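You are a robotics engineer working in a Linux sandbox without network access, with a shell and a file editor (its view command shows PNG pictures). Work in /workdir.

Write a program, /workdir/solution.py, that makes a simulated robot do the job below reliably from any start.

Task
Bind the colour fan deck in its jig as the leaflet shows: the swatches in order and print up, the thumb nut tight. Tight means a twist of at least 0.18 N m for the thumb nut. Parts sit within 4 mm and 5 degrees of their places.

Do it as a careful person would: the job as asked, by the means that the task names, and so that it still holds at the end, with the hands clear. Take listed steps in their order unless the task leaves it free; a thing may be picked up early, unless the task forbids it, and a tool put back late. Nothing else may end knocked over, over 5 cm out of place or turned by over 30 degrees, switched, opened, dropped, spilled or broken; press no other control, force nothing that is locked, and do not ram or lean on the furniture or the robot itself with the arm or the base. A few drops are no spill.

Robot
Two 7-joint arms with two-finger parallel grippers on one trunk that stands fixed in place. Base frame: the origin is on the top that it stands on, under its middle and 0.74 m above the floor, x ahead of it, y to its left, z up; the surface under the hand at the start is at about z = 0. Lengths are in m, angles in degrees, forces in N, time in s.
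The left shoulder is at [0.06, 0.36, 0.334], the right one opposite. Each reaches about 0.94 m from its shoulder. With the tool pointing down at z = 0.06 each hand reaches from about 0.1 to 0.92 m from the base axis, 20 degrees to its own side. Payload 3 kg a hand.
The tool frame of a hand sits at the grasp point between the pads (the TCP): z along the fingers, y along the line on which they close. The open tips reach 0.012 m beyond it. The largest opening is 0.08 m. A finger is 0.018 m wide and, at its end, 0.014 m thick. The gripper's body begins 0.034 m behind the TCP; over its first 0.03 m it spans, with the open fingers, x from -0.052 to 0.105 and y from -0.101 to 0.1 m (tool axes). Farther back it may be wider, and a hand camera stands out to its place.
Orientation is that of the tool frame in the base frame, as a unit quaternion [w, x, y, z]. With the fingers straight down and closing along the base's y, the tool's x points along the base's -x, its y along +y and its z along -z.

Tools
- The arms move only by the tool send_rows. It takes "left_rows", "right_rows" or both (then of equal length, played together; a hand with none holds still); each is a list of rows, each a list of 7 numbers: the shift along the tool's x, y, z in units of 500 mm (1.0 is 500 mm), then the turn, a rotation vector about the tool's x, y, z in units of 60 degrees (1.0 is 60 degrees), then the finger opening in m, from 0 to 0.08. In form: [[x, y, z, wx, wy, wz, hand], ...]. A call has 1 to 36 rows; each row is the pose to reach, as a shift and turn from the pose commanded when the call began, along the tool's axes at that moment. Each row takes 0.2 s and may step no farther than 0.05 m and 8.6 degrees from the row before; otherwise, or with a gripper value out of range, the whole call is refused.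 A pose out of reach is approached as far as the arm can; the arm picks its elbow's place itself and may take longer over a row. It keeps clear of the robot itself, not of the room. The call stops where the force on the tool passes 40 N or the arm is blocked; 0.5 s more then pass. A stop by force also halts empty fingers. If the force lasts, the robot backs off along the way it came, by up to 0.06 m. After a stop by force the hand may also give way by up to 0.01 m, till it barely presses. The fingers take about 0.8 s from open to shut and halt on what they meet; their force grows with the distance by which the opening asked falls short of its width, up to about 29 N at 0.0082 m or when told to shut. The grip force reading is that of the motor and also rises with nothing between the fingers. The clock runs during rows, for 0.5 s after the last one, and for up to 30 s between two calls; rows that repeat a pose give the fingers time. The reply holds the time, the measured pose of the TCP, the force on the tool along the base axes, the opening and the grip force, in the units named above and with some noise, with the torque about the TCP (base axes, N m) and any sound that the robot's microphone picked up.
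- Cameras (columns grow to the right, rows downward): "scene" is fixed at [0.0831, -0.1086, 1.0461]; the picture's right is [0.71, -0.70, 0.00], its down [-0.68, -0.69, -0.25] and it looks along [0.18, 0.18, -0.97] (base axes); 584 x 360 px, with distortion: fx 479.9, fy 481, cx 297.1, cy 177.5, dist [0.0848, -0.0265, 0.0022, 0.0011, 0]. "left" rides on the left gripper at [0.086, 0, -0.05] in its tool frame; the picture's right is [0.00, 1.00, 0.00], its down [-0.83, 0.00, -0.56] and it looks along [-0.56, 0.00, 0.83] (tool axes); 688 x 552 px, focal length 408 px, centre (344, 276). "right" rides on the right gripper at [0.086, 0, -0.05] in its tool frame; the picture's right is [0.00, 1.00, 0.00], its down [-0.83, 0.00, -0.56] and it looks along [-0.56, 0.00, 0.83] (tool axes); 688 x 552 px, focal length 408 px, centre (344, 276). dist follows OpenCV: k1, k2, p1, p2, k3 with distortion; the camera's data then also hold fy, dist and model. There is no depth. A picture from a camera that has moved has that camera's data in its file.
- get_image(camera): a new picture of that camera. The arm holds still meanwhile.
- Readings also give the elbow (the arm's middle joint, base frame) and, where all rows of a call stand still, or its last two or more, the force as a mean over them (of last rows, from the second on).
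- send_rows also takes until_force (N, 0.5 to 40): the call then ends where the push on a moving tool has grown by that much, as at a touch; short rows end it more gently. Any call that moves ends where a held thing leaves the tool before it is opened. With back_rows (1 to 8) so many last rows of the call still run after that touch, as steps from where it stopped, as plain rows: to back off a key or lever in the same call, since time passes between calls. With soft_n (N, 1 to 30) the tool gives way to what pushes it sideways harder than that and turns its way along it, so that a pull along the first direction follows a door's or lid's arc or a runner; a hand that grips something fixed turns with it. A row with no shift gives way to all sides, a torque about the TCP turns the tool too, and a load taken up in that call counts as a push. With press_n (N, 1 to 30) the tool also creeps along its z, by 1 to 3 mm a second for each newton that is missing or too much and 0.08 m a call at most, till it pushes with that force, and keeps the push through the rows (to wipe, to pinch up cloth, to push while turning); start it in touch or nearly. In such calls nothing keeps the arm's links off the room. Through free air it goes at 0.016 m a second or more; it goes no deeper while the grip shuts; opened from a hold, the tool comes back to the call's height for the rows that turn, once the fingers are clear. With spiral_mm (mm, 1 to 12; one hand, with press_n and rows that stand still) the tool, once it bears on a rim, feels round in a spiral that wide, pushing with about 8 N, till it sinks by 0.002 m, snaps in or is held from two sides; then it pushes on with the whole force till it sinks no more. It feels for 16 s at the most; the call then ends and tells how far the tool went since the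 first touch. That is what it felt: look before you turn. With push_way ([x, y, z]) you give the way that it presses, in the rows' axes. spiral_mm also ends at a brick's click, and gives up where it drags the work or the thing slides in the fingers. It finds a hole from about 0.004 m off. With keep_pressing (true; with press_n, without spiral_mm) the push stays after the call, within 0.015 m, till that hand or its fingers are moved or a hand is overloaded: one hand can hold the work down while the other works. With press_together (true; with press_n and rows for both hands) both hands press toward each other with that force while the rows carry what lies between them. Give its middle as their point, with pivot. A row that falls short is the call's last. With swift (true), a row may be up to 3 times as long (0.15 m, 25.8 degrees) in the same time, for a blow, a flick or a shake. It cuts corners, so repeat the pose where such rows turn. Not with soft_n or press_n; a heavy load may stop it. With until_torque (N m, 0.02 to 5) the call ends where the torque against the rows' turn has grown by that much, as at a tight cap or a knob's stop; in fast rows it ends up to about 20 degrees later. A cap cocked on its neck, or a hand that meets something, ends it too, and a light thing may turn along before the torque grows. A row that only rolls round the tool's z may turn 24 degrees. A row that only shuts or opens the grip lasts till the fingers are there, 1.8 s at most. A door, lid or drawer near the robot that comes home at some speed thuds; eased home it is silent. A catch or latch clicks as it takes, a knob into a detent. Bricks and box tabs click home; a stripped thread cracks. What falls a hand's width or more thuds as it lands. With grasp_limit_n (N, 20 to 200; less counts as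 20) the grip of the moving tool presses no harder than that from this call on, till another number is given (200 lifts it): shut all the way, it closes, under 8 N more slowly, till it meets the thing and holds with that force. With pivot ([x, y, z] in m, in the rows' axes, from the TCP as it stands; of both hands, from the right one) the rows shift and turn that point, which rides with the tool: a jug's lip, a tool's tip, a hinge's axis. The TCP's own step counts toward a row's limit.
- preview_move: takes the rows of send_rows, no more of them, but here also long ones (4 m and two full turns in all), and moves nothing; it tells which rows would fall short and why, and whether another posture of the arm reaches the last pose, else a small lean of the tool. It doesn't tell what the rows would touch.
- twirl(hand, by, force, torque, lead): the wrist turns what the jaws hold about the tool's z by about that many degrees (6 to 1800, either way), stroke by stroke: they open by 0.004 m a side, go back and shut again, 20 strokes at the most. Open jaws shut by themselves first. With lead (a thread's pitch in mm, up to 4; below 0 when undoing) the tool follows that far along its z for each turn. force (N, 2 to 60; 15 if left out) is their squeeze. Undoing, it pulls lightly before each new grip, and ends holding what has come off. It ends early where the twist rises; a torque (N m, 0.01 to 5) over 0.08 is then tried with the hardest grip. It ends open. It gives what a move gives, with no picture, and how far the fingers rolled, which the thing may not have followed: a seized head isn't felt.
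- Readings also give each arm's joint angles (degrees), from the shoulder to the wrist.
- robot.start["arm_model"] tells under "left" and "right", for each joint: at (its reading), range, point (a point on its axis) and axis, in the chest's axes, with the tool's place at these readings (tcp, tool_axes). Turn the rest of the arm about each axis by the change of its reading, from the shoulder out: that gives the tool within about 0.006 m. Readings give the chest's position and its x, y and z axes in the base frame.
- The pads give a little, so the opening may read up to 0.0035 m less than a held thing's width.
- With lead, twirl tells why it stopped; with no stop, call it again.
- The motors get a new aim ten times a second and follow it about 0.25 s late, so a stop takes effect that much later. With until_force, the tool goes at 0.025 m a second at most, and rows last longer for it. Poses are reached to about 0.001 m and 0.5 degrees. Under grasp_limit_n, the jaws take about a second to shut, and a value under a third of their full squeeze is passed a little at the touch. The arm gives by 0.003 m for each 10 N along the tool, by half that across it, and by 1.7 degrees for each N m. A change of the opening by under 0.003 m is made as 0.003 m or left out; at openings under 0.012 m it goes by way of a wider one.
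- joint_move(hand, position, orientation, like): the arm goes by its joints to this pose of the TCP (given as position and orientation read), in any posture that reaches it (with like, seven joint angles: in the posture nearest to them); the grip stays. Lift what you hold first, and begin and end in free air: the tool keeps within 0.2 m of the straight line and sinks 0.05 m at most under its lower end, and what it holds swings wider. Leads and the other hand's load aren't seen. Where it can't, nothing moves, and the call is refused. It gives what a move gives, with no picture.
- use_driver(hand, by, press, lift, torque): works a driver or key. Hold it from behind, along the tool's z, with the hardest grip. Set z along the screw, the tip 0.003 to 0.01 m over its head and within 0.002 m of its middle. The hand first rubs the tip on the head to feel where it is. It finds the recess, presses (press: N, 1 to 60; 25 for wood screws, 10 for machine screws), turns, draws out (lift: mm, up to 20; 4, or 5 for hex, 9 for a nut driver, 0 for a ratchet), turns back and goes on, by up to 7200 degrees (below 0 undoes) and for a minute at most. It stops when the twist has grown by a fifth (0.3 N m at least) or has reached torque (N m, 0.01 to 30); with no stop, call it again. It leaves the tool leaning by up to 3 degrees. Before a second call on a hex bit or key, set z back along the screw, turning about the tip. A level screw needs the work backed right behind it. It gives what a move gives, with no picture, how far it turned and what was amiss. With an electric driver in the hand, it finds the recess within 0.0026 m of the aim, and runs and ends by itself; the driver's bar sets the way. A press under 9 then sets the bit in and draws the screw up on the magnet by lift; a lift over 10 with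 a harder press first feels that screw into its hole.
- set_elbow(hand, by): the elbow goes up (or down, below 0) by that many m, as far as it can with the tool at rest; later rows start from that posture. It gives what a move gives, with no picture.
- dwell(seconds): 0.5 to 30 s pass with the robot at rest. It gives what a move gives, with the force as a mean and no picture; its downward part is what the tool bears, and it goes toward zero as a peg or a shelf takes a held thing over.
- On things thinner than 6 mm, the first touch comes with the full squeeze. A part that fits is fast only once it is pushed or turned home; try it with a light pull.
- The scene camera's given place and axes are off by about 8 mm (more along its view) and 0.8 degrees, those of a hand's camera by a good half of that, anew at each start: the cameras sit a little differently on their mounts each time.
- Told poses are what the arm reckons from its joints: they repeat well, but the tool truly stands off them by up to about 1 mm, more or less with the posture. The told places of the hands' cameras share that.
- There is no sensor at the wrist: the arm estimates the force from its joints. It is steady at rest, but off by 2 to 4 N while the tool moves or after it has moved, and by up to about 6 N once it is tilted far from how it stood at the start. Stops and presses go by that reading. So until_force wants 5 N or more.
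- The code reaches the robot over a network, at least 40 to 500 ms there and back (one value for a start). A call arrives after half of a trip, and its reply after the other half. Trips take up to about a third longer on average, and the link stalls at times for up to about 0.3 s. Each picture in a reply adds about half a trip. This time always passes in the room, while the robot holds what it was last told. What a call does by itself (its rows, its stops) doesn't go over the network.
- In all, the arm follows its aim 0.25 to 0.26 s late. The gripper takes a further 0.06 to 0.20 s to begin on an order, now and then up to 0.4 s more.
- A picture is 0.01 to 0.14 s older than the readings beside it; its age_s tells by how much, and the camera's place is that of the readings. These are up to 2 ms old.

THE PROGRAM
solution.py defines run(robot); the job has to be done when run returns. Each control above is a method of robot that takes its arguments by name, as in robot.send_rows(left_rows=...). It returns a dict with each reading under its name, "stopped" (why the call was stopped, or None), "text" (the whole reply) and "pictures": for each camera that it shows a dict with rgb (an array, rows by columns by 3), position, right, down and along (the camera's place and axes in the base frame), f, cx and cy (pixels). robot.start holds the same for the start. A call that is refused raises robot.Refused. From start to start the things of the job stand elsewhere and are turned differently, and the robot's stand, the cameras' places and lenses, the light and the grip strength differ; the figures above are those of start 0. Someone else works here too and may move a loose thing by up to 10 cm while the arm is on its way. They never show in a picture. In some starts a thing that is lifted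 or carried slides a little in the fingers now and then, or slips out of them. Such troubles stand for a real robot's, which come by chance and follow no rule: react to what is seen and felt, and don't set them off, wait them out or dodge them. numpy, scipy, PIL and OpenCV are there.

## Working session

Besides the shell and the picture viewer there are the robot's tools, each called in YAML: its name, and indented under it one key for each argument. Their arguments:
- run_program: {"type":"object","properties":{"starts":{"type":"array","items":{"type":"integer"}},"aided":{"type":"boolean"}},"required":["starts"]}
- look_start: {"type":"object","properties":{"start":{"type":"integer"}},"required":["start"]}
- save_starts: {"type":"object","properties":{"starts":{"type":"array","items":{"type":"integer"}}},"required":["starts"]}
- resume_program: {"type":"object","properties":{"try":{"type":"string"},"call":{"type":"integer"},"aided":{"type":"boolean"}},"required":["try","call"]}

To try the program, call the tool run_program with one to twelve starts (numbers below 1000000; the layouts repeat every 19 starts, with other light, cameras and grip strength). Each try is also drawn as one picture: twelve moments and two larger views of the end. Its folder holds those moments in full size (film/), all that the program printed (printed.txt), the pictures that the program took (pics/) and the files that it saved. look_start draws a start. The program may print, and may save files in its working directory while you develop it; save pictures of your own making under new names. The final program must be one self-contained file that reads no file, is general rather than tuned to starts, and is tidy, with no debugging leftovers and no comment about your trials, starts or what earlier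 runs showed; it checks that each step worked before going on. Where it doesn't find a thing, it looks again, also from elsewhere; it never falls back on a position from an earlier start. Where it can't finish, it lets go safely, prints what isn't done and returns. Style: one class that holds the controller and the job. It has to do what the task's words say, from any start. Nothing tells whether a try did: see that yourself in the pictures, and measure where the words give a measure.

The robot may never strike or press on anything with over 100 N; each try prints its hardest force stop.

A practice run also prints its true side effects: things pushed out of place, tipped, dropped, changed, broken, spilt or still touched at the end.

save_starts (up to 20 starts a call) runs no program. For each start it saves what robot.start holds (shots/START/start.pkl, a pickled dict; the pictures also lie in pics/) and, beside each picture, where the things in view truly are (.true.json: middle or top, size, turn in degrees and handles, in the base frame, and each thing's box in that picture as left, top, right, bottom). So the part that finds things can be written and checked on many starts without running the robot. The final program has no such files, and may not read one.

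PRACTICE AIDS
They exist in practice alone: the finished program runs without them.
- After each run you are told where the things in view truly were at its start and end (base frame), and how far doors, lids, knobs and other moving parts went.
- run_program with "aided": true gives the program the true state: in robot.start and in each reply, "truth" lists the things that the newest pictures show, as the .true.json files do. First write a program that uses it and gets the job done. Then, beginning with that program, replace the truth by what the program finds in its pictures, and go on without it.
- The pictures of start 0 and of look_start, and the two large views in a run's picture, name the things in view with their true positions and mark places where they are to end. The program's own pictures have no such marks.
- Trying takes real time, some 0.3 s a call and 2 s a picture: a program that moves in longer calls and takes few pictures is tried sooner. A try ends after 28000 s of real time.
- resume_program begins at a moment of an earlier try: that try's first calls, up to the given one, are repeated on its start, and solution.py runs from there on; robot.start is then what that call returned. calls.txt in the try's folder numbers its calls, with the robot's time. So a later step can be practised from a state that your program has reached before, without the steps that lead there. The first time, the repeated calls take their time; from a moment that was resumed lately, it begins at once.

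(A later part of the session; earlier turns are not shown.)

```bash
cd /workdir; sed -n 520,1000p solution.py
```

```text
        """Clears the mask where the body with these corners is seen."""
        pixels = np.clip(self.project(view, points), -9000, 9000)
        hull = cv2.convexHull(np.int32(pixels.round()))
        cv2.fillConvexPoly(mask, hull, 0)
        cv2.polylines(mask, [hull], True, 0, border)

    def look(self, hand):
        """Takes a picture, balanced so that the table has the colour WOOD."""
        picture = self.robot.get_image(camera=hand)["pictures"][hand]
        told = self.told_camera(picture)
        view = SimpleNamespace(hand=hand, told=told, tool=told @ inv(self.mount[hand]), focal=picture["f"],
                               centre=np.array([picture["cx"], picture["cy"]]), rgb=np.float32(picture["rgb"]),
                               opening=self.reading[hand + "_opening"])
        view.clear = np.zeros(view.rgb.shape[:2], np.float32)
        view.clear[5:-5, 5:-5] = 1
        for side in (-1, 1):
            finger = [(x, side * (view.opening / 2 + y), z) for x in (-0.0105, 0.0105)
                      for y, z in ((0, 0.008), (0.015, 0.008), (0, -0.034), (0.03, -0.034))]
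            self.blot(view.clear, view, carry(view.tool, finger))
        if self.gain[hand] is None:
            seen = view.rgb[::4, ::4].reshape(-1, 3)
            wood = WOOD
            for tolerance in (0.06, 0.03, 0.02):
                wood = np.median(seen[hue_gap(seen, wood) < tolerance], 0)
            self.gain[hand] = np.float32(WOOD / wood)
        view.rgb *= self.gain[hand]
        return view

    def look_at(self, hand, point, distance, yaws=(0,), leans=(-34,)):
        """Takes a picture of a point from whichever of the given sides is easiest."""
        poses = [downward((0, 0, 0), yaw, lean) for lean in leans for yaw in yaws]
        poses = [frame(point - carry(pose @ self.mount[hand], (0, -0.1 * distance, distance))) @ pose
                 for pose in poses]
        self.go_above(hand, poses, poses)
        if self.held[hand] is None:
            self.opening[hand] = 0.08
        self.move(hand, self.aim[hand])
        return self.look(hand)

    def open_table(self, view):
        """The mask of what the picture shows clear of the leaflets, whose paper and drawings look like parts."""
        if self.clutter is None:
            return view.clear
        camera, hidden = self.camera(view), False
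        pixels = np.indices(view.clear.shape)[::-1, ::4, ::4].transpose(1, 2, 0) + 1.5
        rays = (pixels - view.centre) / view.focal @ camera[:3, :2].T + camera[:3, 2]
        slant = np.moveaxis(rays[..., :2] / np.maximum(-rays[..., 2:], 0.01), 2, 0)
        for z in np.linspace(0, min(camera[2, 3], LEAFLET_TOP), 16):
            x, y = camera[:2, 3, None, None] + slant * (camera[2, 3] - z)
            hidden |= x > self.free_up_to(y) + LEAFLET_SLOPE * z
        return view.clear * cv2.resize(np.float32(~hidden), view.clear.shape[::-1])

    def top_view(self, view, z, step, box=WORKSPACE):
        """The picture laid onto a level plane: colours, where they are valid, and the points."""
        x, y = np.meshgrid(np.arange(*box[:2], step), np.arange(*box[2:], step), indexing="ij")
        points = np.stack([x, y, np.full_like(x, z)], -1)
        pixels = self.project(view, points)
        valid = self.sample(view.clear, pixels) > 0.99
        crop = (ndimage.find_objects(np.uint8(valid)) or [np.s_[:2, :2]])[0]
        return self.sample(cv2.GaussianBlur(view.rgb, (0, 0), 0.8), pixels[crop]), valid[crop], points[crop]

    # ----------------------------------------------------------------- fitting poses

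    @staticmethod
    def corners(thing):
        if thing.shape == "jig":
            return np.array(list(product(JIG_BOX[:2], JIG_BOX[2:], (0, JIG_BED_TOP))))
        if thing.shape in RINGS:
            rim = spokes(8) * RINGS[thing.shape][1]
            return np.r_[rim, rim - (0, 0, THICKNESS[thing.shape])]
        return np.array(list(product((NEAR_END, FAR_END), (-HALF_WIDTH, HALF_WIDTH), (-THICKNESS["strip"], 0))))

    @staticmethod
    def outline(shape, eye):
        """A shape as seen from the eye: edge points, directions out of its face, points on the face."""
        def rectangle(box, top, bottom, out):
            for axis, end in product((0, 1), (0, 1)):
                normal = np.eye(3)[axis] * (2 * end - 1)
                first, last = box[2 - 2 * axis:4 - 2 * axis]
                points = np.empty((int(np.clip((last - first) / 0.002, 6, 32)), 3))
                points[:, axis] = box[2 * axis + end]
                points[:, 1 - axis] = np.linspace(first + 0.002, last - 0.002, len(points))
                points[:, 2] = bottom if (eye - points[0])[axis] * normal[axis] > 0 else top
                yield points, np.tile(out * normal, (len(points), 1))

        def circle(middle, radius, out, count):
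            return middle + radius * spokes(count), out * spokes(count)

        if shape == "jig":
            edges = [circle((x, y, SCREW_TOP), SCREW_RADIUS, -1, 12) for x, y in JIG_SCREWS]
            edges += rectangle(JIG_LABEL, JIG_BASE_TOP, JIG_BASE_TOP, -1)
            face = patch((-0.068, 0.068, -0.034, 0.034), JIG_BASE_TOP, 30, 2)
        elif shape in RINGS:
            inner, outer = RINGS[shape]
            edges = [circle(0, inner, -1, 32), circle(0, outer, 1, 32)]
            face = spokes(24) * (inner + outer) / 2
        else:
            near, far = (0, -THICKNESS[shape])[::1 if eye[2] > 0 else -1]
            edges = list(rectangle(PLATE, near, far, 1))
            face = patch((NEAR_END + 0.004, FAR_END - 0.004, -0.016, 0.016), near, 24, 5)
        return np.concatenate([edge[0] for edge in edges]), np.concatenate([edge[1] for edge in edges]), face

    def visible(self, thing, pose, view):
        """Where in the picture nothing known stands before a thing in this pose."""
        mask = view.clear.copy()
        held = self.held[view.hand]
        if held is not None and held is not thing:
            self.blot(mask, view, carry(view.tool @ held.in_hand, self.corners(held)))
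        if thing.shape == "jig":
            for part in self.parts:
                if part is not held and part.pose is not None and (part.done or part.shape == "cover"):
                    self.blot(mask, view, carry(part.pose, self.corners(part)))
        elif thing is not held and self.on_post(thing, pose) and pose[2, 3] < POST_TOP:
            post = carry(self.parts[0].pose, POST_CORNERS)
            self.blot(mask, view, np.maximum(post, (-1, -1, pose[2, 3])), 1)
        return mask

    def find_edges(self, thing, pose, view, mask, reach):
        """Looks across each expected edge for the place where the face's colour ends."""
        points, outward, face = self.outline(thing.shape, (inv(pose) @ self.camera(view))[:3, 3])
        face = self.project(view, carry(pose, face))
        face = face[self.sample(mask, face) > 0.99]
        pixels = self.project(view, carry(pose, points))
        shown = self.sample(mask, pixels) > 0.99
        if len(face) < 4 or not shown.any():
            return None
        points, outward, pixels = points[shown], outward[shown], pixels[shown]
        along = self.project(view, carry(pose, points + 1e-4 * np.cross(outward, (0, 0, 1)))) - pixels
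        along /= norm(along, axis=1, keepdims=True)
        across = along[:, ::-1] * (1, -1)
        out = self.project(view, carry(pose, points + 1e-4 * outward)) - pixels
        across *= np.sign((out * across).sum(1, keepdims=True))

        colours = self.sample(view.rgb, face)
        if thing.shape == "strip":
            colours = colours[hue_gap(colours, thing.colour) < 0.6 * hue_gap(WOOD, thing.colour)]
            if len(colours) < 4:
                return None
        colour = np.median(colours, 0)
        offsets = np.arange(-reach - 5, reach + 5.1, 0.5)
        lines = pixels[:, None] + across[:, None] * offsets[:, None]
        change = np.mean([self.sample(view.rgb, lines + side * along[:, None]) for side in (-1.5, 0, 1.5)], 0) - colour
        if thing.shape in ("strip", "cover"):
            # Shading changes only the brightness, so the side faces count with the top; the grey cover's are darker.
            brighter = (change @ colour / (colour @ colour)).clip(max=0 if thing.shape == "cover" else np.inf)
            change -= 0.85 * brighter[..., None] * colour
        change = norm(change, axis=2)
        slope = 2 * ndimage.gaussian_filter1d(change, 2, axis=1, order=1)
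        peaks = (slope >= np.roll(slope, 1, 1)) & (slope > np.roll(slope, -1, 1)) & (abs(offsets) <= reach)
        merit = peaks * (self.sample(mask, lines) > 0.99) * slope / (1 + (np.roll(change, 7, 1) / 20) ** 2)
        merit /= 1 + (offsets / (1.5 * reach)) ** 2
        best, rows = np.clip(merit.argmax(1), 1, len(offsets) - 2), np.arange(len(points))
        before, peak, after = (slope[rows, best + k] for k in (-1, 0, 1))
        offset = offsets[best] + 0.25 * (before - after) / np.minimum(before - 2 * peak + after, -1e-6)
        found = merit[rows, best] > 1.2
        return SimpleNamespace(view=view, points=points[found], across=across[found], expected=len(points),
                               pixels=(pixels + across * offset[:, None])[found])

    def misfit(self, edges, pose, camera=None):
        """How many pixels each found edge lies from where the pose puts it."""
        return ((self.project(edges.view, carry(pose, edges.points), camera) - edges.pixels) * edges.across).sum(1)

    def fit(self, thing, guess, views, spread, reaches=(12, 6, 3), about=None):
        """Fits a thing's edges to pictures. Returns its pose and the share of edges that agree."""
        masks = [self.visible(thing, guess, view) for view in views]
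        about, change = guess if about is None else about, np.zeros(6)
        offset = inv(about) @ guess

        def errors(trial):
            pose = about @ nudge(trial) @ offset
            return np.concatenate([self.misfit(edges, pose) for edges in found] + [trial / spread])

        for reach in reaches:
            found = [self.find_edges(thing, about @ nudge(change) @ offset, view, mask, reach)
                     for view, mask in zip(views, masks)]
            found = [edges for edges in found if edges is not None]
            if sum(len(edges.points) for edges in found) < 16:
                return guess, 0.0
            change = self.minimise(errors, change, reach / 5)
        agreeing = (abs(errors(change)[:-6]) < 1.2).sum()
        return about @ nudge(change) @ offset, agreeing / sum(edges.expected for edges in found)

    @staticmethod
    def minimise(errors, values, scale):
        """Least squares that discounts stray edges; the last errors are one prior for each value."""
        def loss(squares):
            rho = np.array([np.log1p(squares), 1 / (1 + squares), np.zeros_like(squares)])
            rho[0, -len(values):], rho[1, -len(values):] = squares[-len(values):], 1
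            return rho

        return least_squares(errors, values, loss=loss, f_scale=scale, max_nfev=20, ftol=1e-4).x

    def calibrate(self, hand):
        """Finds how the camera really sits on the hand, by circling over a swatch on its ribs."""
        swatches = [part for part in self.parts[1:9] if part.pose is not None]
        foot = self.arm[hand]["point"][0, :2]
        swatches.sort(key=lambda part: abs(norm(self.middle(part)[:2] - foot) - 0.52)
                      + abs(self.middle(part)[0] - 0.32))
        for part in swatches[:4]:
            stations = [downward(self.middle(part) + (0, y, z), yaw) for y, z, yaw in
                        ((0, 0.2, 0), (0, 0.095, -80), (0.05, 0.095, 0), (-0.05, 0.095, 0), (0, 0.095, 80))]
            try:
                self.go_above(hand, stations[2:3], stations[:1])
            except Setback:
                continue
            views = []
            for station in stations:
                if self.in_reach(hand, station):
                    self.move(hand, station, rest=2)
                    views.append(self.look(hand))
            if len(views) >= 4 and self.fit_mount(part, views):
                return
            self.mount_error[hand] = np.eye(4)
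        raise Setback(f"the {hand} camera could not be calibrated")

    def fit_mount(self, part, views):
        """Fits the camera's seat and a level swatch together. Returns whether the pictures agree."""
        guess = self.fit(part, self.spot(part, views[0])[0], views[:1], FLAT)[0]
        guess = frame((*guess[:2, 3], SWATCH_TOP), yaw_of(guess))
        values, spread = np.zeros(12), (4, 4, 4, 0.5, 0.5, 0.5, 30, 30, 0.05, 0.02, 0.02, 20)

        def errors(trial):
            mount, pose = nudge(trial[:6]), guess @ nudge(trial[6:])
            return np.concatenate([self.misfit(edges, pose, edges.view.told @ mount) for edges in found]
                                  + [trial / spread])

        for reach in (36, 18, 8, 3):
            found = [self.find_edges(part, guess @ nudge(values[6:]), view, view.clear, reach) for view in views]
            found = [edges for edges in found if edges is not None]
            values = self.minimise(errors, values, reach / 5)
            self.mount_error[views[0].hand] = nudge(values[:6])
        return (abs(errors(values)) < 1.2).sum() > 78 * len(views)

    # ---------------------------------------------------------------- finding things

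    @staticmethod
    def middle(part):
        return carry(part.pose, (MIDDLE if part.shape in ("strip", "cover") else 0, 0, 0))

    @staticmethod
    def likeness(thing, rgb):
        """From 1 where a colour is the thing's to 0 where it is not."""
        light = rgb.sum(-1) / sum(thing.colour)
        off = hue_gap(rgb, thing.colour)
        if thing.shape == "jig":
            return np.clip((1.5 - light) / 0.3, 0, 1) * np.clip((0.08 - off) / 0.03, 0, 1)
        if thing.shape == "cover":
            return np.clip((1.6 - light) / 0.4, 0, 1) * np.clip((0.075 - off) / 0.04, 0, 1)
        if thing.shape in RINGS:
            return np.clip(0.5 + (np.minimum(hue_gap(rgb, WOOD), 0.12) - off) / 0.04, 0, 1)
        rivals = [WOOD, JIG_COLOUR] + [colour for _, _, colour in PARTS[1:10] if colour != thing.colour]
        rival = np.min([hue_gap(rgb, colour) for colour in rivals], 0)
        return np.clip(0.5 + (rival - off) / 0.04, 0, 1) * np.clip((light - 0.4) / 0.15, 0, 1)

    @staticmethod
    def match(evidence, points, step, pattern, radius, yaws, allowed=1):
        """Slides and turns a pattern over a map; returns the best pose and its score, 1 at most."""
        axis = np.arange(-int(radius / step), int(radius / step) + 1) * step
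        x, y = np.meshgrid(axis, axis, indexing="ij")
        best = (np.eye(4), -np.inf)
        for yaw in yaws:
            cos, sin = np.cos(np.radians(yaw)), np.sin(np.radians(yaw))
            kernel = np.float32(pattern(x * cos + y * sin, y * cos - x * sin))
            scores = allowed * cv2.filter2D(np.float32(evidence), -1, kernel / abs(kernel).sum(),
                                            borderType=cv2.BORDER_CONSTANT)
            if scores.max() > best[1]:
                best = (frame(points[np.unravel_index(scores.argmax(), scores.shape)], yaw), scores.max())
        return best

    def colours(self, view, pose, points):
        """The colours seen at those of a thing's points that are in view."""
        pixels = self.project(view, carry(pose, points))
        return self.sample(view.rgb, pixels)[self.sample(view.clear, pixels) > 0.99]

    def shows_colour(self, part, pose, views):
        """Whether a picture has the part's own colour over most of its face in this pose."""
        face = spokes(24) * 0.008 if part.shape in RINGS else patch((0.01, 0.1, -0.016, 0.016), 0, 10, 5)
        return any(self.likeness(part, self.colours(view, pose, face)).sum() > len(face) / 2 for view in views)

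    def facing(self, view, pose):
        """The plate's pose with the face toward the camera on top, and how squarely its own top is seen."""
        eye = (inv(pose) @ self.camera(view))[:3, 3] - (MIDDLE, 0, 0)
        return pose if eye[2] > 0 else overturned(pose), eye[2] / norm(eye)

    def lettering(self, view, pose, mask):
        """The contrast of fine strokes where a plate in this pose has its lettering; NaN if out of sight."""
        pose, squareness = self.facing(view, pose)
        pixels = self.project(view, carry(pose, patch(PRINT_BOX, 0, 62, 56))).reshape(62, 56, 2)
        shown = self.sample(mask, pixels) > 0.99
        if shown.mean() < 0.2 or abs(squareness) < 0.3:
            return np.nan
        light = ndimage.gaussian_filter(np.log(self.sample(view.rgb, pixels).mean(2) + 20), 1)
        return np.percentile(abs(light - ndimage.median_filter(light, (15, 5)))[shown], 85)

    def print_on_top(self, part, pose, views):
        """Whether the pictures agree that the plate's print is where this pose has it."""
        votes = 0.0
        for view in views:
            contrast = self.lettering(view, pose, view.clear)
            if np.isfinite(contrast):
                part.lettering = max(part.lettering, min(contrast, 0.2))
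                votes += self.facing(view, pose)[1] * np.sign(contrast - 0.3 * part.lettering)
        return votes >= 0

    def right_way_round(self, part, pose, views):
        """Of a plate's pose and the one turned end for end, the one with the hole or post in place."""
        trials = (pose, pose @ frame((2 * MIDDLE, 0, 0), 180))

        def post(trial, view):
            mask = view.clear.copy()
            for either in trials:
                self.blot(mask, view, carry(either, POST_CORNERS))
            axis = carry(trial, np.linspace((0, 0, 0.02), (0, 0, POST_LENGTH - 0.003), 18))
            aside = np.cross(trial[:3, 2], axis[0] - self.camera(view)[:3, 3])
            left, middle, right = (self.sample(view.rgb, self.project(view, axis + side * aside / norm(aside)))
                                   for side in (-0.007, 0, 0.007))
            ridge = np.median(np.minimum(norm(middle - left, axis=1), norm(middle - right, axis=1)))
            return np.nan_to_num(self.lettering(view, trial, mask) - 0.1) + min(ridge, 50) / 400

        def hole(trial, view):
            trial = self.facing(view, trial)[0]
            inside, around = (self.colours(view, trial, spokes(16) * radius) for radius in (0.0022, 0.009))
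            if len(around) < 16:
                return 0.0
            face = np.median(around, 0)
            return np.percentile(norm(inside - face, axis=1), 25) - np.percentile(norm(around - face, axis=1), 85)

        evidence = post if part.shape == "cover" else hole
        return max(trials, key=lambda trial: sum(evidence(trial, view) for view in views))

    def blobs(self, thing, view, z, shape, box=WORKSPACE):
        """Poses and scores (up to 1) of rectangles in the thing's colour, the likeliest first."""
        rgb, valid, points = self.top_view(view, z, 0.003, box)
        valid &= self.sample(self.open_table(view), self.project(view, points)) > 0.99
        evidence = (2 * ndimage.grey_closing(self.likeness(thing, rgb), 3) - 1) * valid
        while True:
            pose, score = self.match(evidence, points, 0.003,
                                     lambda x, y: 2.0 * within(x, y, shape) - within(x, y, shape, 0.011),
                                     np.hypot(shape[1], shape[3]) + 0.017, range(-90, 90, 5))
            yield pose, score
            evidence[norm(points - pose[:3, 3], axis=2) < 0.04] = -1

    def spot(self, part, view, box=WORKSPACE):
        """The likeliest rough pose of a plate in one picture, and its score."""
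        shape = (NEAR_END - MIDDLE, FAR_END - MIDDLE, -HALF_WIDTH, HALF_WIDTH)
        pose, score = next(self.blobs(part, view, SWATCH_TOP, shape, box))
        return pose @ frame((-MIDDLE, 0, 0)), score

    def spot_jig(self, view):
        """Poses, with scores, of the dark boards that have the jig's screws and label."""
        def fittings(x, y):
            screws = sum(np.hypot(x - a, y - b) < SCREW_RADIUS for a, b in JIG_SCREWS)
            bright, rim = 3.0 * screws + within(x, y, JIG_LABEL), within(x, y, JIG_BOX) & (abs(x) > 0.066)
            return bright - rim * bright.sum() / rim.sum()

        for pose, score in islice(self.blobs(self.jig, view, JIG_BASE_TOP, JIG_BOX), 3):
            if score < 0.25:
                return
            rgb, valid, points = self.top_view(view, JIG_BASE_TOP, 0.001, self.around(pose[:3, 3], 0.12))
            yaws = [yaw_of(pose) + half + turn for half in (0, 180) for turn in range(-8, 9)]
            pose = self.match(np.minimum(rgb[..., 2], 160) * valid, points, 0.001, fittings, 0.094, yaws,
                              norm(points - pose[:3, 3], axis=2) < 0.025)[0]
            pose, share = best_of(self.fit(self.jig, pose @ frame((0, 0, -JIG_BASE_TOP), half), [view],
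                                           (5, 5, 5, 0.1, 0.1, 1), (3, 2)) for half in (0, 180))
            if share > 0.6:
                yield frame((*pose[:2, 3], 0), yaw_of(pose)), share + score

    @staticmethod
    def around(point, radius):
        return point[0] - radius, point[0] + radius, point[1] - radius, point[1] + radius

    def spot_rings(self, part, view, z, box=WORKSPACE):
        """Rough poses of what looks like this ring, with scores: a dark hole in an even, round face."""
        inner, outer = RINGS[part.shape]
        rgb, valid, points = self.top_view(view, z, 0.001, box)
        light = np.log(rgb.mean(-1) + 10)
        pit = ndimage.gaussian_filter(light, 5) - ndimage.gaussian_filter(light, 2)
        pits = (pit == ndimage.maximum_filter(pit, 9)) & (pit > 0.08) & (ndimage.minimum_filter(valid, 15) > 0)
        found = []
        for point in points[pits & (points[..., 0] < self.free_up_to(points[..., 1]) + 0.04)]:
            hole, face, inside, outside = (self.sample(view.rgb, self.project(view, point + spokes(24) * radius))
                                           for radius in (inner / 3, (inner + outer) / 2, outer - 0.002, outer + 0.003))
            colour = np.median(face, 0)
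            depth = 1 - hole.mean() / (np.percentile(face.mean(1), 15) + 1)
            uneven = np.percentile(norm(np.r_[face, inside] - colour, axis=1), 80) / norm(colour + 1)
            rim = np.percentile(hue_gap(outside, colour) + 0.15 * (1 - outside.mean(1) / colour.mean()).clip(0), 25)
            # Glare on the metal washes its hue out.
            strange = (colour.max() < 240) * hue_gap(colour, part.colour) / (hue_gap(colour, WOOD) + 0.01)
            score = np.clip([depth / 0.4, rim / 0.04, 1.5 - uneven / 0.3, 2 - strange], 0, 1).prod()
            if score > 0.5:
                pose, share = self.fit(part, frame(point), [view], (3, 3, 1, 0.1, 0.1, 0.01), (4, 2))
                if score * share > 0.5:
                    found.append((pose, score * share))
        return found

    def spot_standing(self, part, views, box=WORKSPACE):
        """The likeliest pose of a ring that has come to stand on its rim in handling, and its score (up to 1)."""
        if part.taken_from is None:
            return None, 0.0
        radius, half = RINGS[part.shape][1], THICKNESS[part.shape] / 2
        points = self.top_view(views[0], radius + 0.002, 0.0015, box)[2]
        evidence, allowed = 1, self.terrain(part)(points) < SWATCH_TOP
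        for view in views:
            pixels = self.project(view, points)
            evidence *= self.likeness(part, self.sample(cv2.GaussianBlur(view.rgb, (0, 0), 1), pixels))
            allowed &= ndimage.minimum_filter(self.sample(self.open_table(view), pixels), 13) > 0.99

        def pattern(x, y):
            block, far = within(x, y, (-radius, radius, -half, half)), np.hypot(x, y) / radius
            zones = ((block, 1), ((far < 1.4) & ~block, -0.3), (abs(far - 1.8) < 0.4, -3.7))
            return sum(weight * zone / zone.sum() for zone, weight in zones)

        pose, score = self.match(5 * evidence, points, 0.0015, pattern, 2.2 * radius, range(0, 180, 15), allowed)
        return pose @ frame((0, -half, 0), roll=90), score

    def sightings(self, thing, views):
        """Poses where the pictures show the thing, the most credible first."""
        found = []
        for view in views:
            if thing.shape in RINGS:
                found += self.spot_rings(thing, view, THICKNESS[thing.shape] + 0.002)
                found += self.spot_rings(thing, view, self.seat(thing)[2, 3], self.around(self.jig.pose[:3, 3], 0.08))
                pose, score = self.spot_standing(thing, [view])
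                if score > 0.55:
                    found.append((pose, score / 3))
            elif thing.shape == "jig":
                found += self.spot_jig(view)
            else:
                pose, score = self.spot(thing, view)
                if score > 0.35:
                    pose, share = self.fit(thing, pose, [view], FLAT, (8, 4, 3))
                    found.append((self.right_way_round(thing, pose, [view]), score * (0.5 + share)))
        if thing.shape in RINGS:
            found = [(pose, score + 0.3 * sum(other for at, other in found if gap(pose, at)[0] < 0.008))
                     for pose, score in found]
        poses = []
        for pose, score in sorted(found, key=lambda item: -item[1]):
            if all(gap(pose, kept)[0] > 0.015 for kept in poses):
                poses.append(pose)
        return poses

    def survey(self, shift=0.0):
        """Pictures of the whole table from above."""
        stations = (("right", 0.24, -0.08), ("right", 0.40, -0.36), ("right", 0.42, -0.10),
                    ("left", 0.24, 0.18), ("left", 0.42, 0.16), ("left", 0.36, 0.52))
        views = []
        for hand, x, y in stations:
            with suppress(Setback):
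                views.append(self.look_at(hand, np.array([x - shift, y + shift, 0]), 0.46))
        return views

    def note_places(self, views):
        """Notes where the plates and the jig are; the back cover may hide some of the jig."""
        for thing in [part for part in self.parts if part.shape not in RINGS] + [self.jig]:
            thing.pose = next(iter(self.sightings(thing, views)), None)

    def find_boards(self):
        """Places the two drying boards by the rows in which the strips lie on them."""
        strips = [frame(self.middle(part) * (1, 1, 0), yaw_of(part.pose))
                  for part in self.parts if part.shape == "strip" and part.pose is not None]

        def fits(board, strip):
            return max(0.012 - norm(carry(board, BOARD_SLOTS) - strip[:3, 3], axis=1).min(), 0)

        while strips and len(self.boards) < 2:
            self.boards.append(max((strip @ frame(slot) for strip in strips for slot in BOARD_SLOTS),
                                   key=lambda board: sum(fits(board, strip) for strip in strips)))
            strips = [strip for strip in strips if not fits(self.boards[-1], strip)]

    def map_clutter(self, views):
        """Maps how high things foreign to the job stand: the pots, the dark arch and the leaflets."""
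        x, y = np.meshgrid(np.arange(*WORKSPACE[:2], CELL), np.arange(*WORKSPACE[2:], CELL), indexing="ij")

        def carve(masks, heights):
            taken, seen = True, False
            for (view, mask), z in product(zip(views, masks), heights):
                pixels = self.project(view, np.stack([x, y, np.full_like(x, z)], -1))
                valid = self.sample(view.clear, pixels) > 0.99
                taken, seen = taken & (~valid | (self.sample(mask, pixels) > 0.5)), seen | valid
            return taken, seen
```

```bash
cd /workdir; sed -n 1000,1400p solution.py
```

```text
        broad, dark = [], []
        for view in views:
            rgb = cv2.GaussianBlur(view.rgb, (0, 0), 1.5)
            foreign = np.float32(hue_gap(rgb, WOOD) > 0.06)
            for thing in [self.jig] + self.parts:
                if thing.pose is not None:
                    self.blot(foreign, view, carry(thing.pose, self.corners(thing)))
            broad.append(ndimage.grey_closing(ndimage.grey_opening(foreign, 7), 9))
            dark.append(ndimage.grey_dilation(ndimage.grey_opening(foreign * self.likeness(self.parts[0], rgb), 5), 9))
        taken, seen = carve(broad, (0.005, 0.025))
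        bulky = ndimage.uniform_filter(np.float32(taken & (x > NEAREST_LEAFLET)), 11) > 0.42
        frontier = np.where(bulky, x, WORKSPACE[1]).min(0) - 0.012
        self.frontier = ndimage.maximum_filter1d(ndimage.minimum_filter1d(frontier, 13), 9)
        bars = np.all(carve(dark, (ARCH_TOP - 0.005,)), 0) & (ndimage.uniform_filter(np.float32(taken), 15) < 0.5)
        heights = np.maximum(POT_TOP * (taken & seen), ARCH_TOP * ndimage.binary_opening(bars, np.ones((1, 18))))
        self.clutter = np.where(x < self.frontier, ndimage.maximum_filter(heights, 3),
                                (x - self.frontier) / LEAFLET_SLOPE)

    def by_handiness(self, point):
        return sorted(HANDS, key=lambda hand: abs(norm(point[:2] - self.arm[hand]["point"][0, :2]) - 0.52))

    def views_of(self, point, distance, sides, count):
        """That many pictures of a point, from the first sides that the handier arm can look from."""
        for hand in self.by_handiness(point):
            views = []
            for yaws, leans in sides:
                with suppress(OutOfReach):
                    views.append(self.look_at(hand, point, distance, yaws, leans))
                if len(views) == count:
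                    return views
        raise OutOfReach("neither camera gets a view")

    def silhouette(self, part, start, views):
        """The pose, however tilted, in which a plate best covers its colour in the pictures."""
        maps = [(2 * ndimage.grey_closing(self.likeness(part, view.rgb), 7) - 1) * self.open_table(view)
                for view in views]
        face = patch((NEAR_END - MIDDLE, FAR_END - MIDDLE, -HALF_WIDTH, HALF_WIDTH), 0, 24, 8) * (0.96, 0.88, 0)
        spread = np.array([0.02, 0.02, 0.015, 12, 25, 60])
        trials = self.random.normal((*carry(start, (MIDDLE, 0, 0.008)), yaw_of(start), 0, 0), spread, (6000, 6))
        for shrink in 0.5 * 0.72 ** np.arange(12):
            turns = Rotation.from_euler("ZYX", trials[:, 3:], degrees=True).as_matrix()
            points, score = trials[:, None, :3] + face @ turns.mT, 0
            for view, evidence in zip(views, maps):
                sight = trials[:, :3] - self.camera(view)[:3, 3]
                far = norm(sight, axis=1)
                area = (abs((turns[:, :, 2] * sight).sum(1)) / far + 0.1) / far ** 2
                score += area * self.sample(evidence, self.project(view, points)).mean(1)
            best = trials[np.argsort(-score)[:60]]
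            trials = np.r_[best, self.random.normal(np.repeat(best, 25, 0), shrink * spread)]
        return frame(best[0, :3], *best[0, 3:]) @ frame((-MIDDLE, 0, THICKNESS[part.shape] / 2))

    def fit_on_post(self, part, views):
        """A ring's pose on the post, at or a little above its place, and the share of edges that agree."""
        seat = self.seat(part, views[0].hand)
        fits = [self.fit(part, raised(seat, mm / 1000), views, ON_POST, (8, 4, 3)) for mm in range(0, 11, 2)]
        return best_of((pose, share * (self.on_post(part, pose) and (pose - seat)[2, 3] > -0.002))
                       for pose, share in fits)

    def measure_ring(self, part, guess, views):
        """A ring's pose from close pictures: lying near the guess, on the post, or on its rim; else None."""
        found = [item for view in views
                 for item in self.spot_rings(part, view, guess[2, 3], self.around(guess[:3, 3], 0.13))]
        if found:
            start = max(found, key=lambda item: item[1] - 5 * gap(item[0], guess)[0])[0]
            pose, share = self.fit(part, start, views, (10, 10, 6, 2, 2, 0.1), (8, 6, 4, 3))
            if share > 0.5:
                return pose
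        pose, share = self.fit_on_post(part, views)
        if share > 0.45 and self.shows_colour(part, pose, views):
            return pose
        pose, score = self.spot_standing(part, views, self.around(guess[:3, 3], 0.07))
        return pose if score > 0.55 else None

    def measure_plate(self, part, guess, views):
        """A plate's pose from close pictures, or None where they show it neither on the stack nor near the guess."""
        start, score = self.fit(part, self.seat(part, views[0].hand), views, ON_STACK, (8, 4, 3))
        if score < 0.65 or not self.shows_colour(part, start, views):
            start, score = self.spot(part, views[-1], self.around(guess[:3, 3], 0.22))
        elif part.done:
            return start
        if score < 0.05:
            return None
        pose, share = self.fit(part, start, views, LOOSE, (16, 8, 4, 3))
        if share < 0.9:
            tilted = self.silhouette(part, start, views)
            pose, share = best_of([(pose, share), self.fit(part, tilted, views, LOOSE, (16, 8, 4, 3))])
        if share < 0.5:
            return None
        pose = pose if pose[2, 2] > 0 else overturned(pose)
        lying = self.resting(part, pose, self.terrain(part))
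        if gap(pose, lying)[0] < 0.004 and gap(pose, lying)[1] < 12:
            # What a plate lies on tells its tilt better than the pictures do.
            lying, agreeing = self.fit(part, lying, views, UNTILTED, (8, 4, 3))
            pose = lying if agreeing > share - 0.03 else pose
        upper, under = (self.right_way_round(part, side, views) for side in (pose, overturned(pose)))
        return upper if self.print_on_top(part, upper, views) else under

    def inspect(self, part, guess):
        """Looks closely from two sides at where the part is thought to be. Returns whether it is there."""
        point = carry(guess, (0 if part.shape in RINGS else MIDDLE, 0, 0))
        point[2] = min(point[2], 0.03)
        sides = [((yaw, 0.6 * yaw), leans) for leans in ((-5, -15), (15, -50)) for yaw in (-70, 70, 180, -180, 0)]
        views = self.views_of(point, 0.23, sides, 2)
        pose = (self.measure_ring if part.shape in RINGS else self.measure_plate)(part, guess, views)
        if pose is not None:
            part.pose = pose
        for other in self.parts:
            if other.shape == "strip" and other is not part and not other.done and other.pose is not None:
                if norm(self.middle(other) - point) < 0.11:
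                    seen, share = self.fit(other, other.pose, views, LOOSE, (30, 16, 8, 4, 3))
                    other.pose = seen if share > 0.65 else other.pose
        return pose is not None

    def search(self, part):
        """Finds a part anew: where it was, around there, then all over the table."""
        def guesses():
            if part.pose is not None:
                with suppress(OutOfReach):
                    views = self.views_of(self.middle(part) * (1, 1, 0), 0.38, [((0, -40, 40), (-34, -20))], 1)
                    yield from self.sightings(part, views)[:2]
                yield self.resting(part, part.pose, self.terrain(part))
            for shift in (0.03, -0.04):
                yield from self.sightings(part, self.survey(shift))[:3]

        for guess in guesses():
            with suppress(OutOfReach):
                if self.inspect(part, guess):
                    return
        part.pose = None
        raise Setback(f"the {part.name} is nowhere to be seen")

    # -------------------------------------------------------------- choosing a grasp

    def seat(self, part, hand=None):
        """Where the part belongs, as that hand has seen the jig."""
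        top = JIG_BED_TOP + sum(THICKNESS[shape] for _, shape, _ in PARTS[:self.rank(part) + 1])
        return self.jig_seen_by.get(hand, self.jig.pose) @ frame((*self.post, top))

    @staticmethod
    def rank(part):
        return [name for name, _, _ in PARTS].index(part.name)

    def on_post(self, part, pose=None):
        if part.shape == "cover" or not self.parts[0].done:
            return False
        x, y, z = (inv(self.jig.pose) @ (part.pose if pose is None else pose))[:3, 3]
        return norm((x, y) - self.post) < 0.005 and z - THICKNESS[part.shape] < POST_TOP - 0.001

    def in_place(self, part, hand=None, tilt=3.5):
        """Whether the part's measured pose is the one it should end in."""
        off = inv(self.seat(part, hand)) @ part.pose
        turned = 0 if part.shape in RINGS else abs(yaw_of(off))
        return norm(off[:2, 3]) < 0.003 and abs(off[2, 3]) < 0.0038 and tilt_of(off) < tilt and turned < 3.5

    @staticmethod
    def over(pose, grasp):
        """The tool pose that holds a part at carrying height over the given pose."""
        return raised(pose @ grasp, CARRY_HEIGHT - pose[2, 3] + FAR_END * max(-pose[2, 0], 0))

    @staticmethod
    def grasp(along, yaw, lean, width, depth, cost=0.0, direct=False, face=np.eye(4), spare=0.008, skew=0):
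        """A way to hold a part, the fingertips so deep below a face; with a direct one it can be fitted.

        With a skew the hand comes down rolled by that angle, and the jaws turn the part square as they shut.
        """
        tip = FINGERTIP * np.cos(np.radians(lean)) + 0.007 * abs(np.sin(np.radians(lean)))
        return SimpleNamespace(pose=face @ downward((along, 0, tip - depth), yaw, lean) @ frame(roll=skew), skew=skew,
                               width=width, depth=depth, opening=width + spare, cost=cost, direct=direct)

    def grasps(self, part):
        """The ways to take a part from its top side."""
        thickness = THICKNESS[part.shape]
        if part.shape in RINGS:
            return [self.grasp(along, 0, lean, 2 * RINGS[part.shape][1], thickness - 0.0015, abs(lean) / 8,
                               lean > -30, frame(yaw=yaw))
                    for yaw in range(0, 360, 15) for lean, along in ((0, 0), (10, 0), (-18, 0), (-33, 0), (-45, 0.006))]
        by_edges = product((-0.004, 0.01, 0.027, 0.034, 0.042, 0.051, 0.06, 0.068, 0.085, 0.1), (0, 180),
                           (0, -10, -20, -35, 10, 20), (thickness + 0.003, thickness - 0.0006))
        grasps = [self.grasp(along, yaw, lean, 2 * HALF_WIDTH, depth,
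                             abs(along - 0.042) / 0.02 + (abs(lean) / 12 if depth > thickness else 1.5 + abs(lean) / 5),
                             yaw == 0 and -30 < lean < 15 and 0.02 < along < 0.07)
                  for along, yaw, lean, depth in by_edges
                  if part.shape == "strip" or (along > 0.055 and (lean >= 0 if yaw else lean <= 0))]
        if part.shape == "cover":
            grasps += [self.post_grasp(yaw, lean) for yaw in range(0, 360, 30) for lean in (0, 20, -20, -40)]
        return grasps

    def post_grasp(self, yaw, lean):
        return self.grasp(0, yaw, lean, POST_WIDTH, 0.019, abs(lean) / 15 + 0.3 * abs(np.sin(np.radians(yaw))), True,
                          frame((0, 0, POST_LENGTH)), 0.022)

    def righting_grasps(self, part):
        """The ways to take a plate that lies on its print or stands on edge, so that the other hand can take over."""
        grasps = [grasp for grasp in self.grasps(part) if grasp.width > POST_WIDTH]
        for grasp in grasps:
            grasp.pose, grasp.direct = overturned(np.eye(4)) @ grasp.pose, False
        thickness = THICKNESS[part.shape]
        by_faces = product((0.018, 0.077, 0.101) if part.shape == "cover" else (-0.006, 0.018, 0.077, 0.101),
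                           (1, -1), ((1, 0), (1, 20), (1, 40), (-1, -35)), (0, 18, -18))
        for along, side, (camera_out, lean), skew in by_faces:
            edge = frame((0, side * HALF_WIDTH, -thickness / 2), roll=-90 * side)
            grasps.append(self.grasp(along, 90 + 90 * camera_out * np.sign(along - MIDDLE), lean, thickness, 0.018,
                                     2 + abs(lean) / 30 + abs(skew) / 15, False, edge, 0.022, skew))
        return grasps

    @staticmethod
    @cache
    def surface(shape, step):
        """Points all over those faces of a shape that may be uppermost."""
        def square(x, y, half):
            return x - half, x + half, y - half, y + half

        if shape == "board":
            faces = [(BOARD_BOX, BOARD_TOP)] + [(rib, RIB_TOP) for rib in BOARD_RIBS]
        elif shape == "jig":
            faces = [(JIG_BOX, JIG_BASE_TOP), (JIG_BED, JIG_BED_TOP)]
            faces += [(square(x, y, 0.004), top) for x, y, top in JIG_PINS]
        else:
            box = square(0, 0, RINGS[shape][1]) if shape in RINGS else PLATE
            faces = [(box, 0), (box, -THICKNESS[shape])]
            if shape == "cover":
                faces += [(square(0, 0, POST_WIDTH / 2), z) for z in np.arange(POST_LENGTH, 0, -step)]
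        points = np.concatenate([patch(box, z, *np.int32(np.diff(box)[::2] / step) + 2) for box, z in faces])
        return points[norm(points[:, :2], axis=1) < RINGS[shape][1]] if shape in RINGS else points

    def terrain(self, without=None):
        """A function that tells how high the things on the table stand at given places."""
        def cells(points):
            index = np.int32((points[..., :2] - WORKSPACE[::2] + CELL / 2) / GRAIN)
            return tuple(np.moveaxis(np.clip(index, 0, np.subtract(heights.shape, 1)), -1, 0))

        heights = np.kron(self.clutter, np.ones((round(CELL / GRAIN),) * 2))
        things = [(thing.shape, thing.pose) for thing in [self.jig] + self.parts
                  if thing is not without and thing.pose is not None]
        for shape, pose in things + [("board", board) for board in self.boards]:
            points = carry(pose, self.surface(shape, GRAIN / 1.5))
            np.maximum.at(heights, cells(points), points[:, 2])
        return lambda points: heights[cells(points)]

    @staticmethod
    @cache
    def hand_shell(width, opening):
        """Points on the hand with its wrist and on the fingers, each set with the overlap that counts as blocked."""
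        def fingers(margin):
            one = np.r_[patch((-0.008 - margin, 0.008 + margin, width / 2 - 0.0015, opening / 2 + 0.013 + margin),
                              FINGERTIP, 6, 6),
                        patch((-0.01 - margin, 0.01 + margin, width / 2, opening / 2 + 0.024 + margin), -0.012, 6, 8)]
            return np.r_[one, one * (1, -1, 1)]

        body = np.r_[patch((-0.02, 0.02, -0.104, 0.104), -0.031, 7, 32),
                     patch((-0.033, 0.033, -0.104, 0.104), -0.055, 11, 32),
                     patch((-0.033, 0.033, -0.104, 0.104), -0.075, 2, 32),
                     patch((-0.033, 0.033, -0.104, 0.104), -0.095, 2, 32),
                     patch((-0.055, -0.03, -0.028, 0.028), -0.042, 5, 9),
                     patch((0.072, 0.108, -0.021, 0.021), -0.033, 7, 8)]
        wrist = np.concatenate([0.05 * spokes(24) - (0, 0, back) for back in np.arange(0.09, 0.2, 0.01)])
        return (np.r_[body, wrist], 0.005), (fingers(0), 0.0015), (fingers(0.003), 0.08)

    def crowding(self, heights, tool, grasp):
        """A cost for how far the open hand in this pose reaches into the things around."""
        cost = 0.0
        for points, limit in self.hand_shell(grasp.width, grasp.opening):
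            points = carry(tool, points)
            cost += BLOCKED * np.sqrt(max((heights(points) - points[:, 2]).max(), 0) / limit)
        return cost

    def resting(self, part, pose, heights):
        """The pose in which the part comes to rest when it is laid down level at that place."""
        level = frame((*pose[:2, 3], 0), yaw_of(pose))
        under = self.surface(part.shape, 0.004) * (1, 1, 0)
        along, across, z = linprog((BALANCE[part.shape], 0, 1), -under - (0, 0, 1), -heights(carry(level, under)),
                                   bounds=(-1, 1)).x
        pitch, roll = np.degrees(np.arctan((-along, across)))
        return level @ frame((0, 0, z), 0, pitch, roll) @ frame((0, 0, THICKNESS[part.shape]))

    def effort(self, hand, pose, grasps):
        """For each grasp, the cost of the arm's posture with the part in this pose."""
        return self.postures(hand, [pose @ grasp.pose for grasp in grasps],
                             [self.over(pose, grasp.pose) for grasp in grasps])[1]

    def fitting_cost(self, hand, part, grasps, heights):
        """For each grasp, the cost of bringing the part to its place with it."""
        seat = self.seat(part)
        cost = self.effort(hand, seat, grasps)
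        cost += [self.crowding(heights, raised(seat, 0.004) @ grasp.pose, grasp) if grasp.direct else np.inf
                 for grasp in grasps]
        return cost

    def choose_grasp(self, part):
        """The best hand and grasp, and whether it serves for fitting; None where the fingers have no room."""
        heights, grasps, options = self.terrain(part), self.grasps(part), []
        if part.shape not in RINGS:
            grasps += self.righting_grasps(part)
        grasps = [grasp for grasp in grasps if tilt_of(part.pose @ grasp.pose) > 125]
        for grasp in grasps:
            grasp.crowding = self.crowding(heights, part.pose @ grasp.pose, grasp)
        grasps = [grasp for grasp in grasps if grasp.crowding < BLOCKED]
        for hand in HANDS if grasps else ():
            cost = self.effort(hand, part.pose, grasps) + [grasp.cost + grasp.crowding for grasp in grasps]
            cost += sum(alike(tool, [part.pose @ grasp.pose for grasp in grasps])
                        for used, tool in part.tried if used == hand)
            if part.shape in RINGS:
                onward = np.where([grasp.direct for grasp in grasps], self.awkwardness(hand, part), np.inf)
            else:
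                onward = self.fitting_cost(hand, part, grasps, heights)
            cost += np.minimum(onward, REGRASP) + 0.3 * (self.tool(hand)[2, 3] > PARKED_ABOVE)
            pick = cost.argmin()
            options.append(((hand, grasps[pick], onward[pick] < REGRASP), -cost[pick] - REGRASP * self.cramped[hand]))
        return best_of([(None, -1e6)] + options)[0]

    def awkwardness(self, hand, part):
        """What it costs this arm to hold a ring over the post, however it is turned."""
        upright = [grasp for grasp in self.grasps(part) if tilt_of(grasp.pose) > 179]
        return self.effort(hand, self.seat(part), upright[::3]).min()

    def free_places(self, part):
        """Poses, with costs, in which the held part can be laid down: on a board, or else where it was."""
        heights = self.terrain(part)
        places = [] if self.on_post(part, part.taken_from) else [(part.taken_from, 35)]
        plain = sorted((grasp for grasp in self.grasps(part) if grasp.direct), key=lambda grasp: grasp.cost)[:24:2]
        onward = {hand: self.fitting_cost(hand, part, plain, heights) for hand in HANDS}
        for board, slot in product(self.boards, BOARD_SLOTS):
            if part.shape in RINGS:
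                turns = [frame((0, 0, BOARD_TOP + THICKNESS[part.shape]), yaw - yaw_of(part.grasp.pose))
                         for yaw in (0, 90, 180, 270)]
            else:
                turns = [frame(yaw=yaw) @ frame((-MIDDLE, 0, SWATCH_TOP)) for yaw in (0, 180)]
            for place in board @ frame(slot) @ turns:
                under = carry(place, self.surface(part.shape, 0.004))
                if heights(under).max() < under[:, 2].min() + 0.001:
                    cost = min((self.effort(hand, place, plain) + onward[hand]).min() for hand in HANDS)
                    places.append((place, min(cost, 20)))
        crowding = [self.crowding(heights, place @ part.grasp.pose, part.grasp) for place, _ in places]
        return [(place, cost + more) for (place, cost), more in zip(places, crowding) if more < 3 * BLOCKED]

    def choose_shift(self, part):
        """The shift along the table that brings the part to where the fingers have room."""
        heights = self.terrain(part)
        body = self.surface(part.shape, 0.004)
        body = carry(part.pose, body + 0.1 * (body.mean(0) - body) * (0.3, 1, 0))
        body = body[heights(body) < body[:, 2] + 0.002]
        plain = [grasp for grasp in self.grasps(part) if tilt_of(grasp.pose) > 179]
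        feet = [arm["point"][0, :2] for arm in self.arm.values()]
        options = []
        for way in carry(frame(yaw=yaw_of(part.pose)), spokes(24)):
            path = body + np.arange(1, 31)[:, None, None] * 0.005 * way
            snags = np.maximum.accumulate((heights(path) > path[..., 2] + 0.002).sum(1))
            for steps in (4, 7, 10, 16, 22, 30):
                if snags[steps - 1] and steps > 4:
                    break
                shift = steps * 0.005 * way
                place = self.resting(part, frame(shift) @ part.pose, heights)
                cost = min(grasp.cost / 3 + self.crowding(heights, place @ grasp.pose, grasp) for grasp in plain)
                cost += 4 * np.sqrt(snags[steps - 1]) + steps / 10 + tilt_of(place) / 10 + self.random.uniform(0, 0.5)
                cost += 60 * max(0.24 - norm((self.middle(part) + shift)[:2] - feet, axis=1).min(), 0)
                # A part that stands on edge is to fall on its back.
                options.append((shift, -cost - 6 * (abs(part.pose[2, 2]) < 0.45) * (part.pose[:3, 2] @ way)))
        return best_of(options)[0]

    # ---------------------------------------------------------------------- handling

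    def drag(self, part):
        """Slides or tips a part that cannot be gripped toward a freer place, under the shut fingertips."""
        shift, heights = self.choose_shift(part), self.terrain(part)
        shift *= 0.05 / max(norm(shift), 0.05)
        part.taken_from = part.pose
        body, shut = carry(part.pose, self.surface(part.shape, 0.002)), self.grasp(0, 0, 0, 0, 0, spare=0)
        tools, penalties = [], []
        for offset, yaw, lean in product((0,) if part.shape in RINGS else (0, -0.025, 0.025, 0.05),
                                         range(0, 360, 30), (0, 15, -30, -45, -55)):
            tool = downward(carry(part.pose, (BALANCE[part.shape] + offset, 0, -THICKNESS[part.shape] / 2)),
                            yaw_of(part.pose) + yaw, lean)
            x, y, z = carry(inv(tool), body).T
            tools.append(tool @ frame((0, 0, z[within(x, y, (-0.008, 0.008, -0.013, 0.013))].min() - FINGERTIP)))
            penalties.append(abs(offset) / 0.012 + abs(lean) / 15 + 200 * (tools[-1] - tool)[2, 3] + max(
                self.crowding(heights, frame(share * shift) @ tools[-1], shut) for share in (0, 0.3, 0.6, 1)))
        for hand in self.by_handiness(self.middle(part)):
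            with suppress(OutOfReach):
                tool = tools[self.go_above(hand, tools, [raised(tool, 0.13 - tool[2, 3]) for tool in tools], penalties)]
                break
        else:
            raise OutOfReach(f"no arm gets at the {part.name}")
        self.set_fingers(hand, 0.0)
        if self.move(hand, raised(tool, 0.008), 0.005, until_force=8):
            self.move(hand, raised(tool, -0.004), 0.002, until_force=5)
            self.move(hand, frame(shift) @ self.aim[hand], 0.002, press_n=6, push_way=(-tool[2, :3]).tolist(),
                      until_force=18)
        else:
            self.barred[hand].append(tool)
        self.aim[hand] = self.tool(hand)
        self.move(hand, raised(self.aim[hand], 0.02), 0.005)
        self.rise(hand)

    def come_down(self, hand, part, grasp, clearance=0.0):
        """Lowers the open fingers round the part, to that far short of the grasp."""
        goal = part.pose @ grasp.pose @ frame((0, 0, -clearance))
        if not clearance:
            self.settle(hand, goal @ frame((0, 0, -grasp.depth - 0.007)))
        if not self.move(hand, goal, 0.005, until_force=8):
            if clearance:
```

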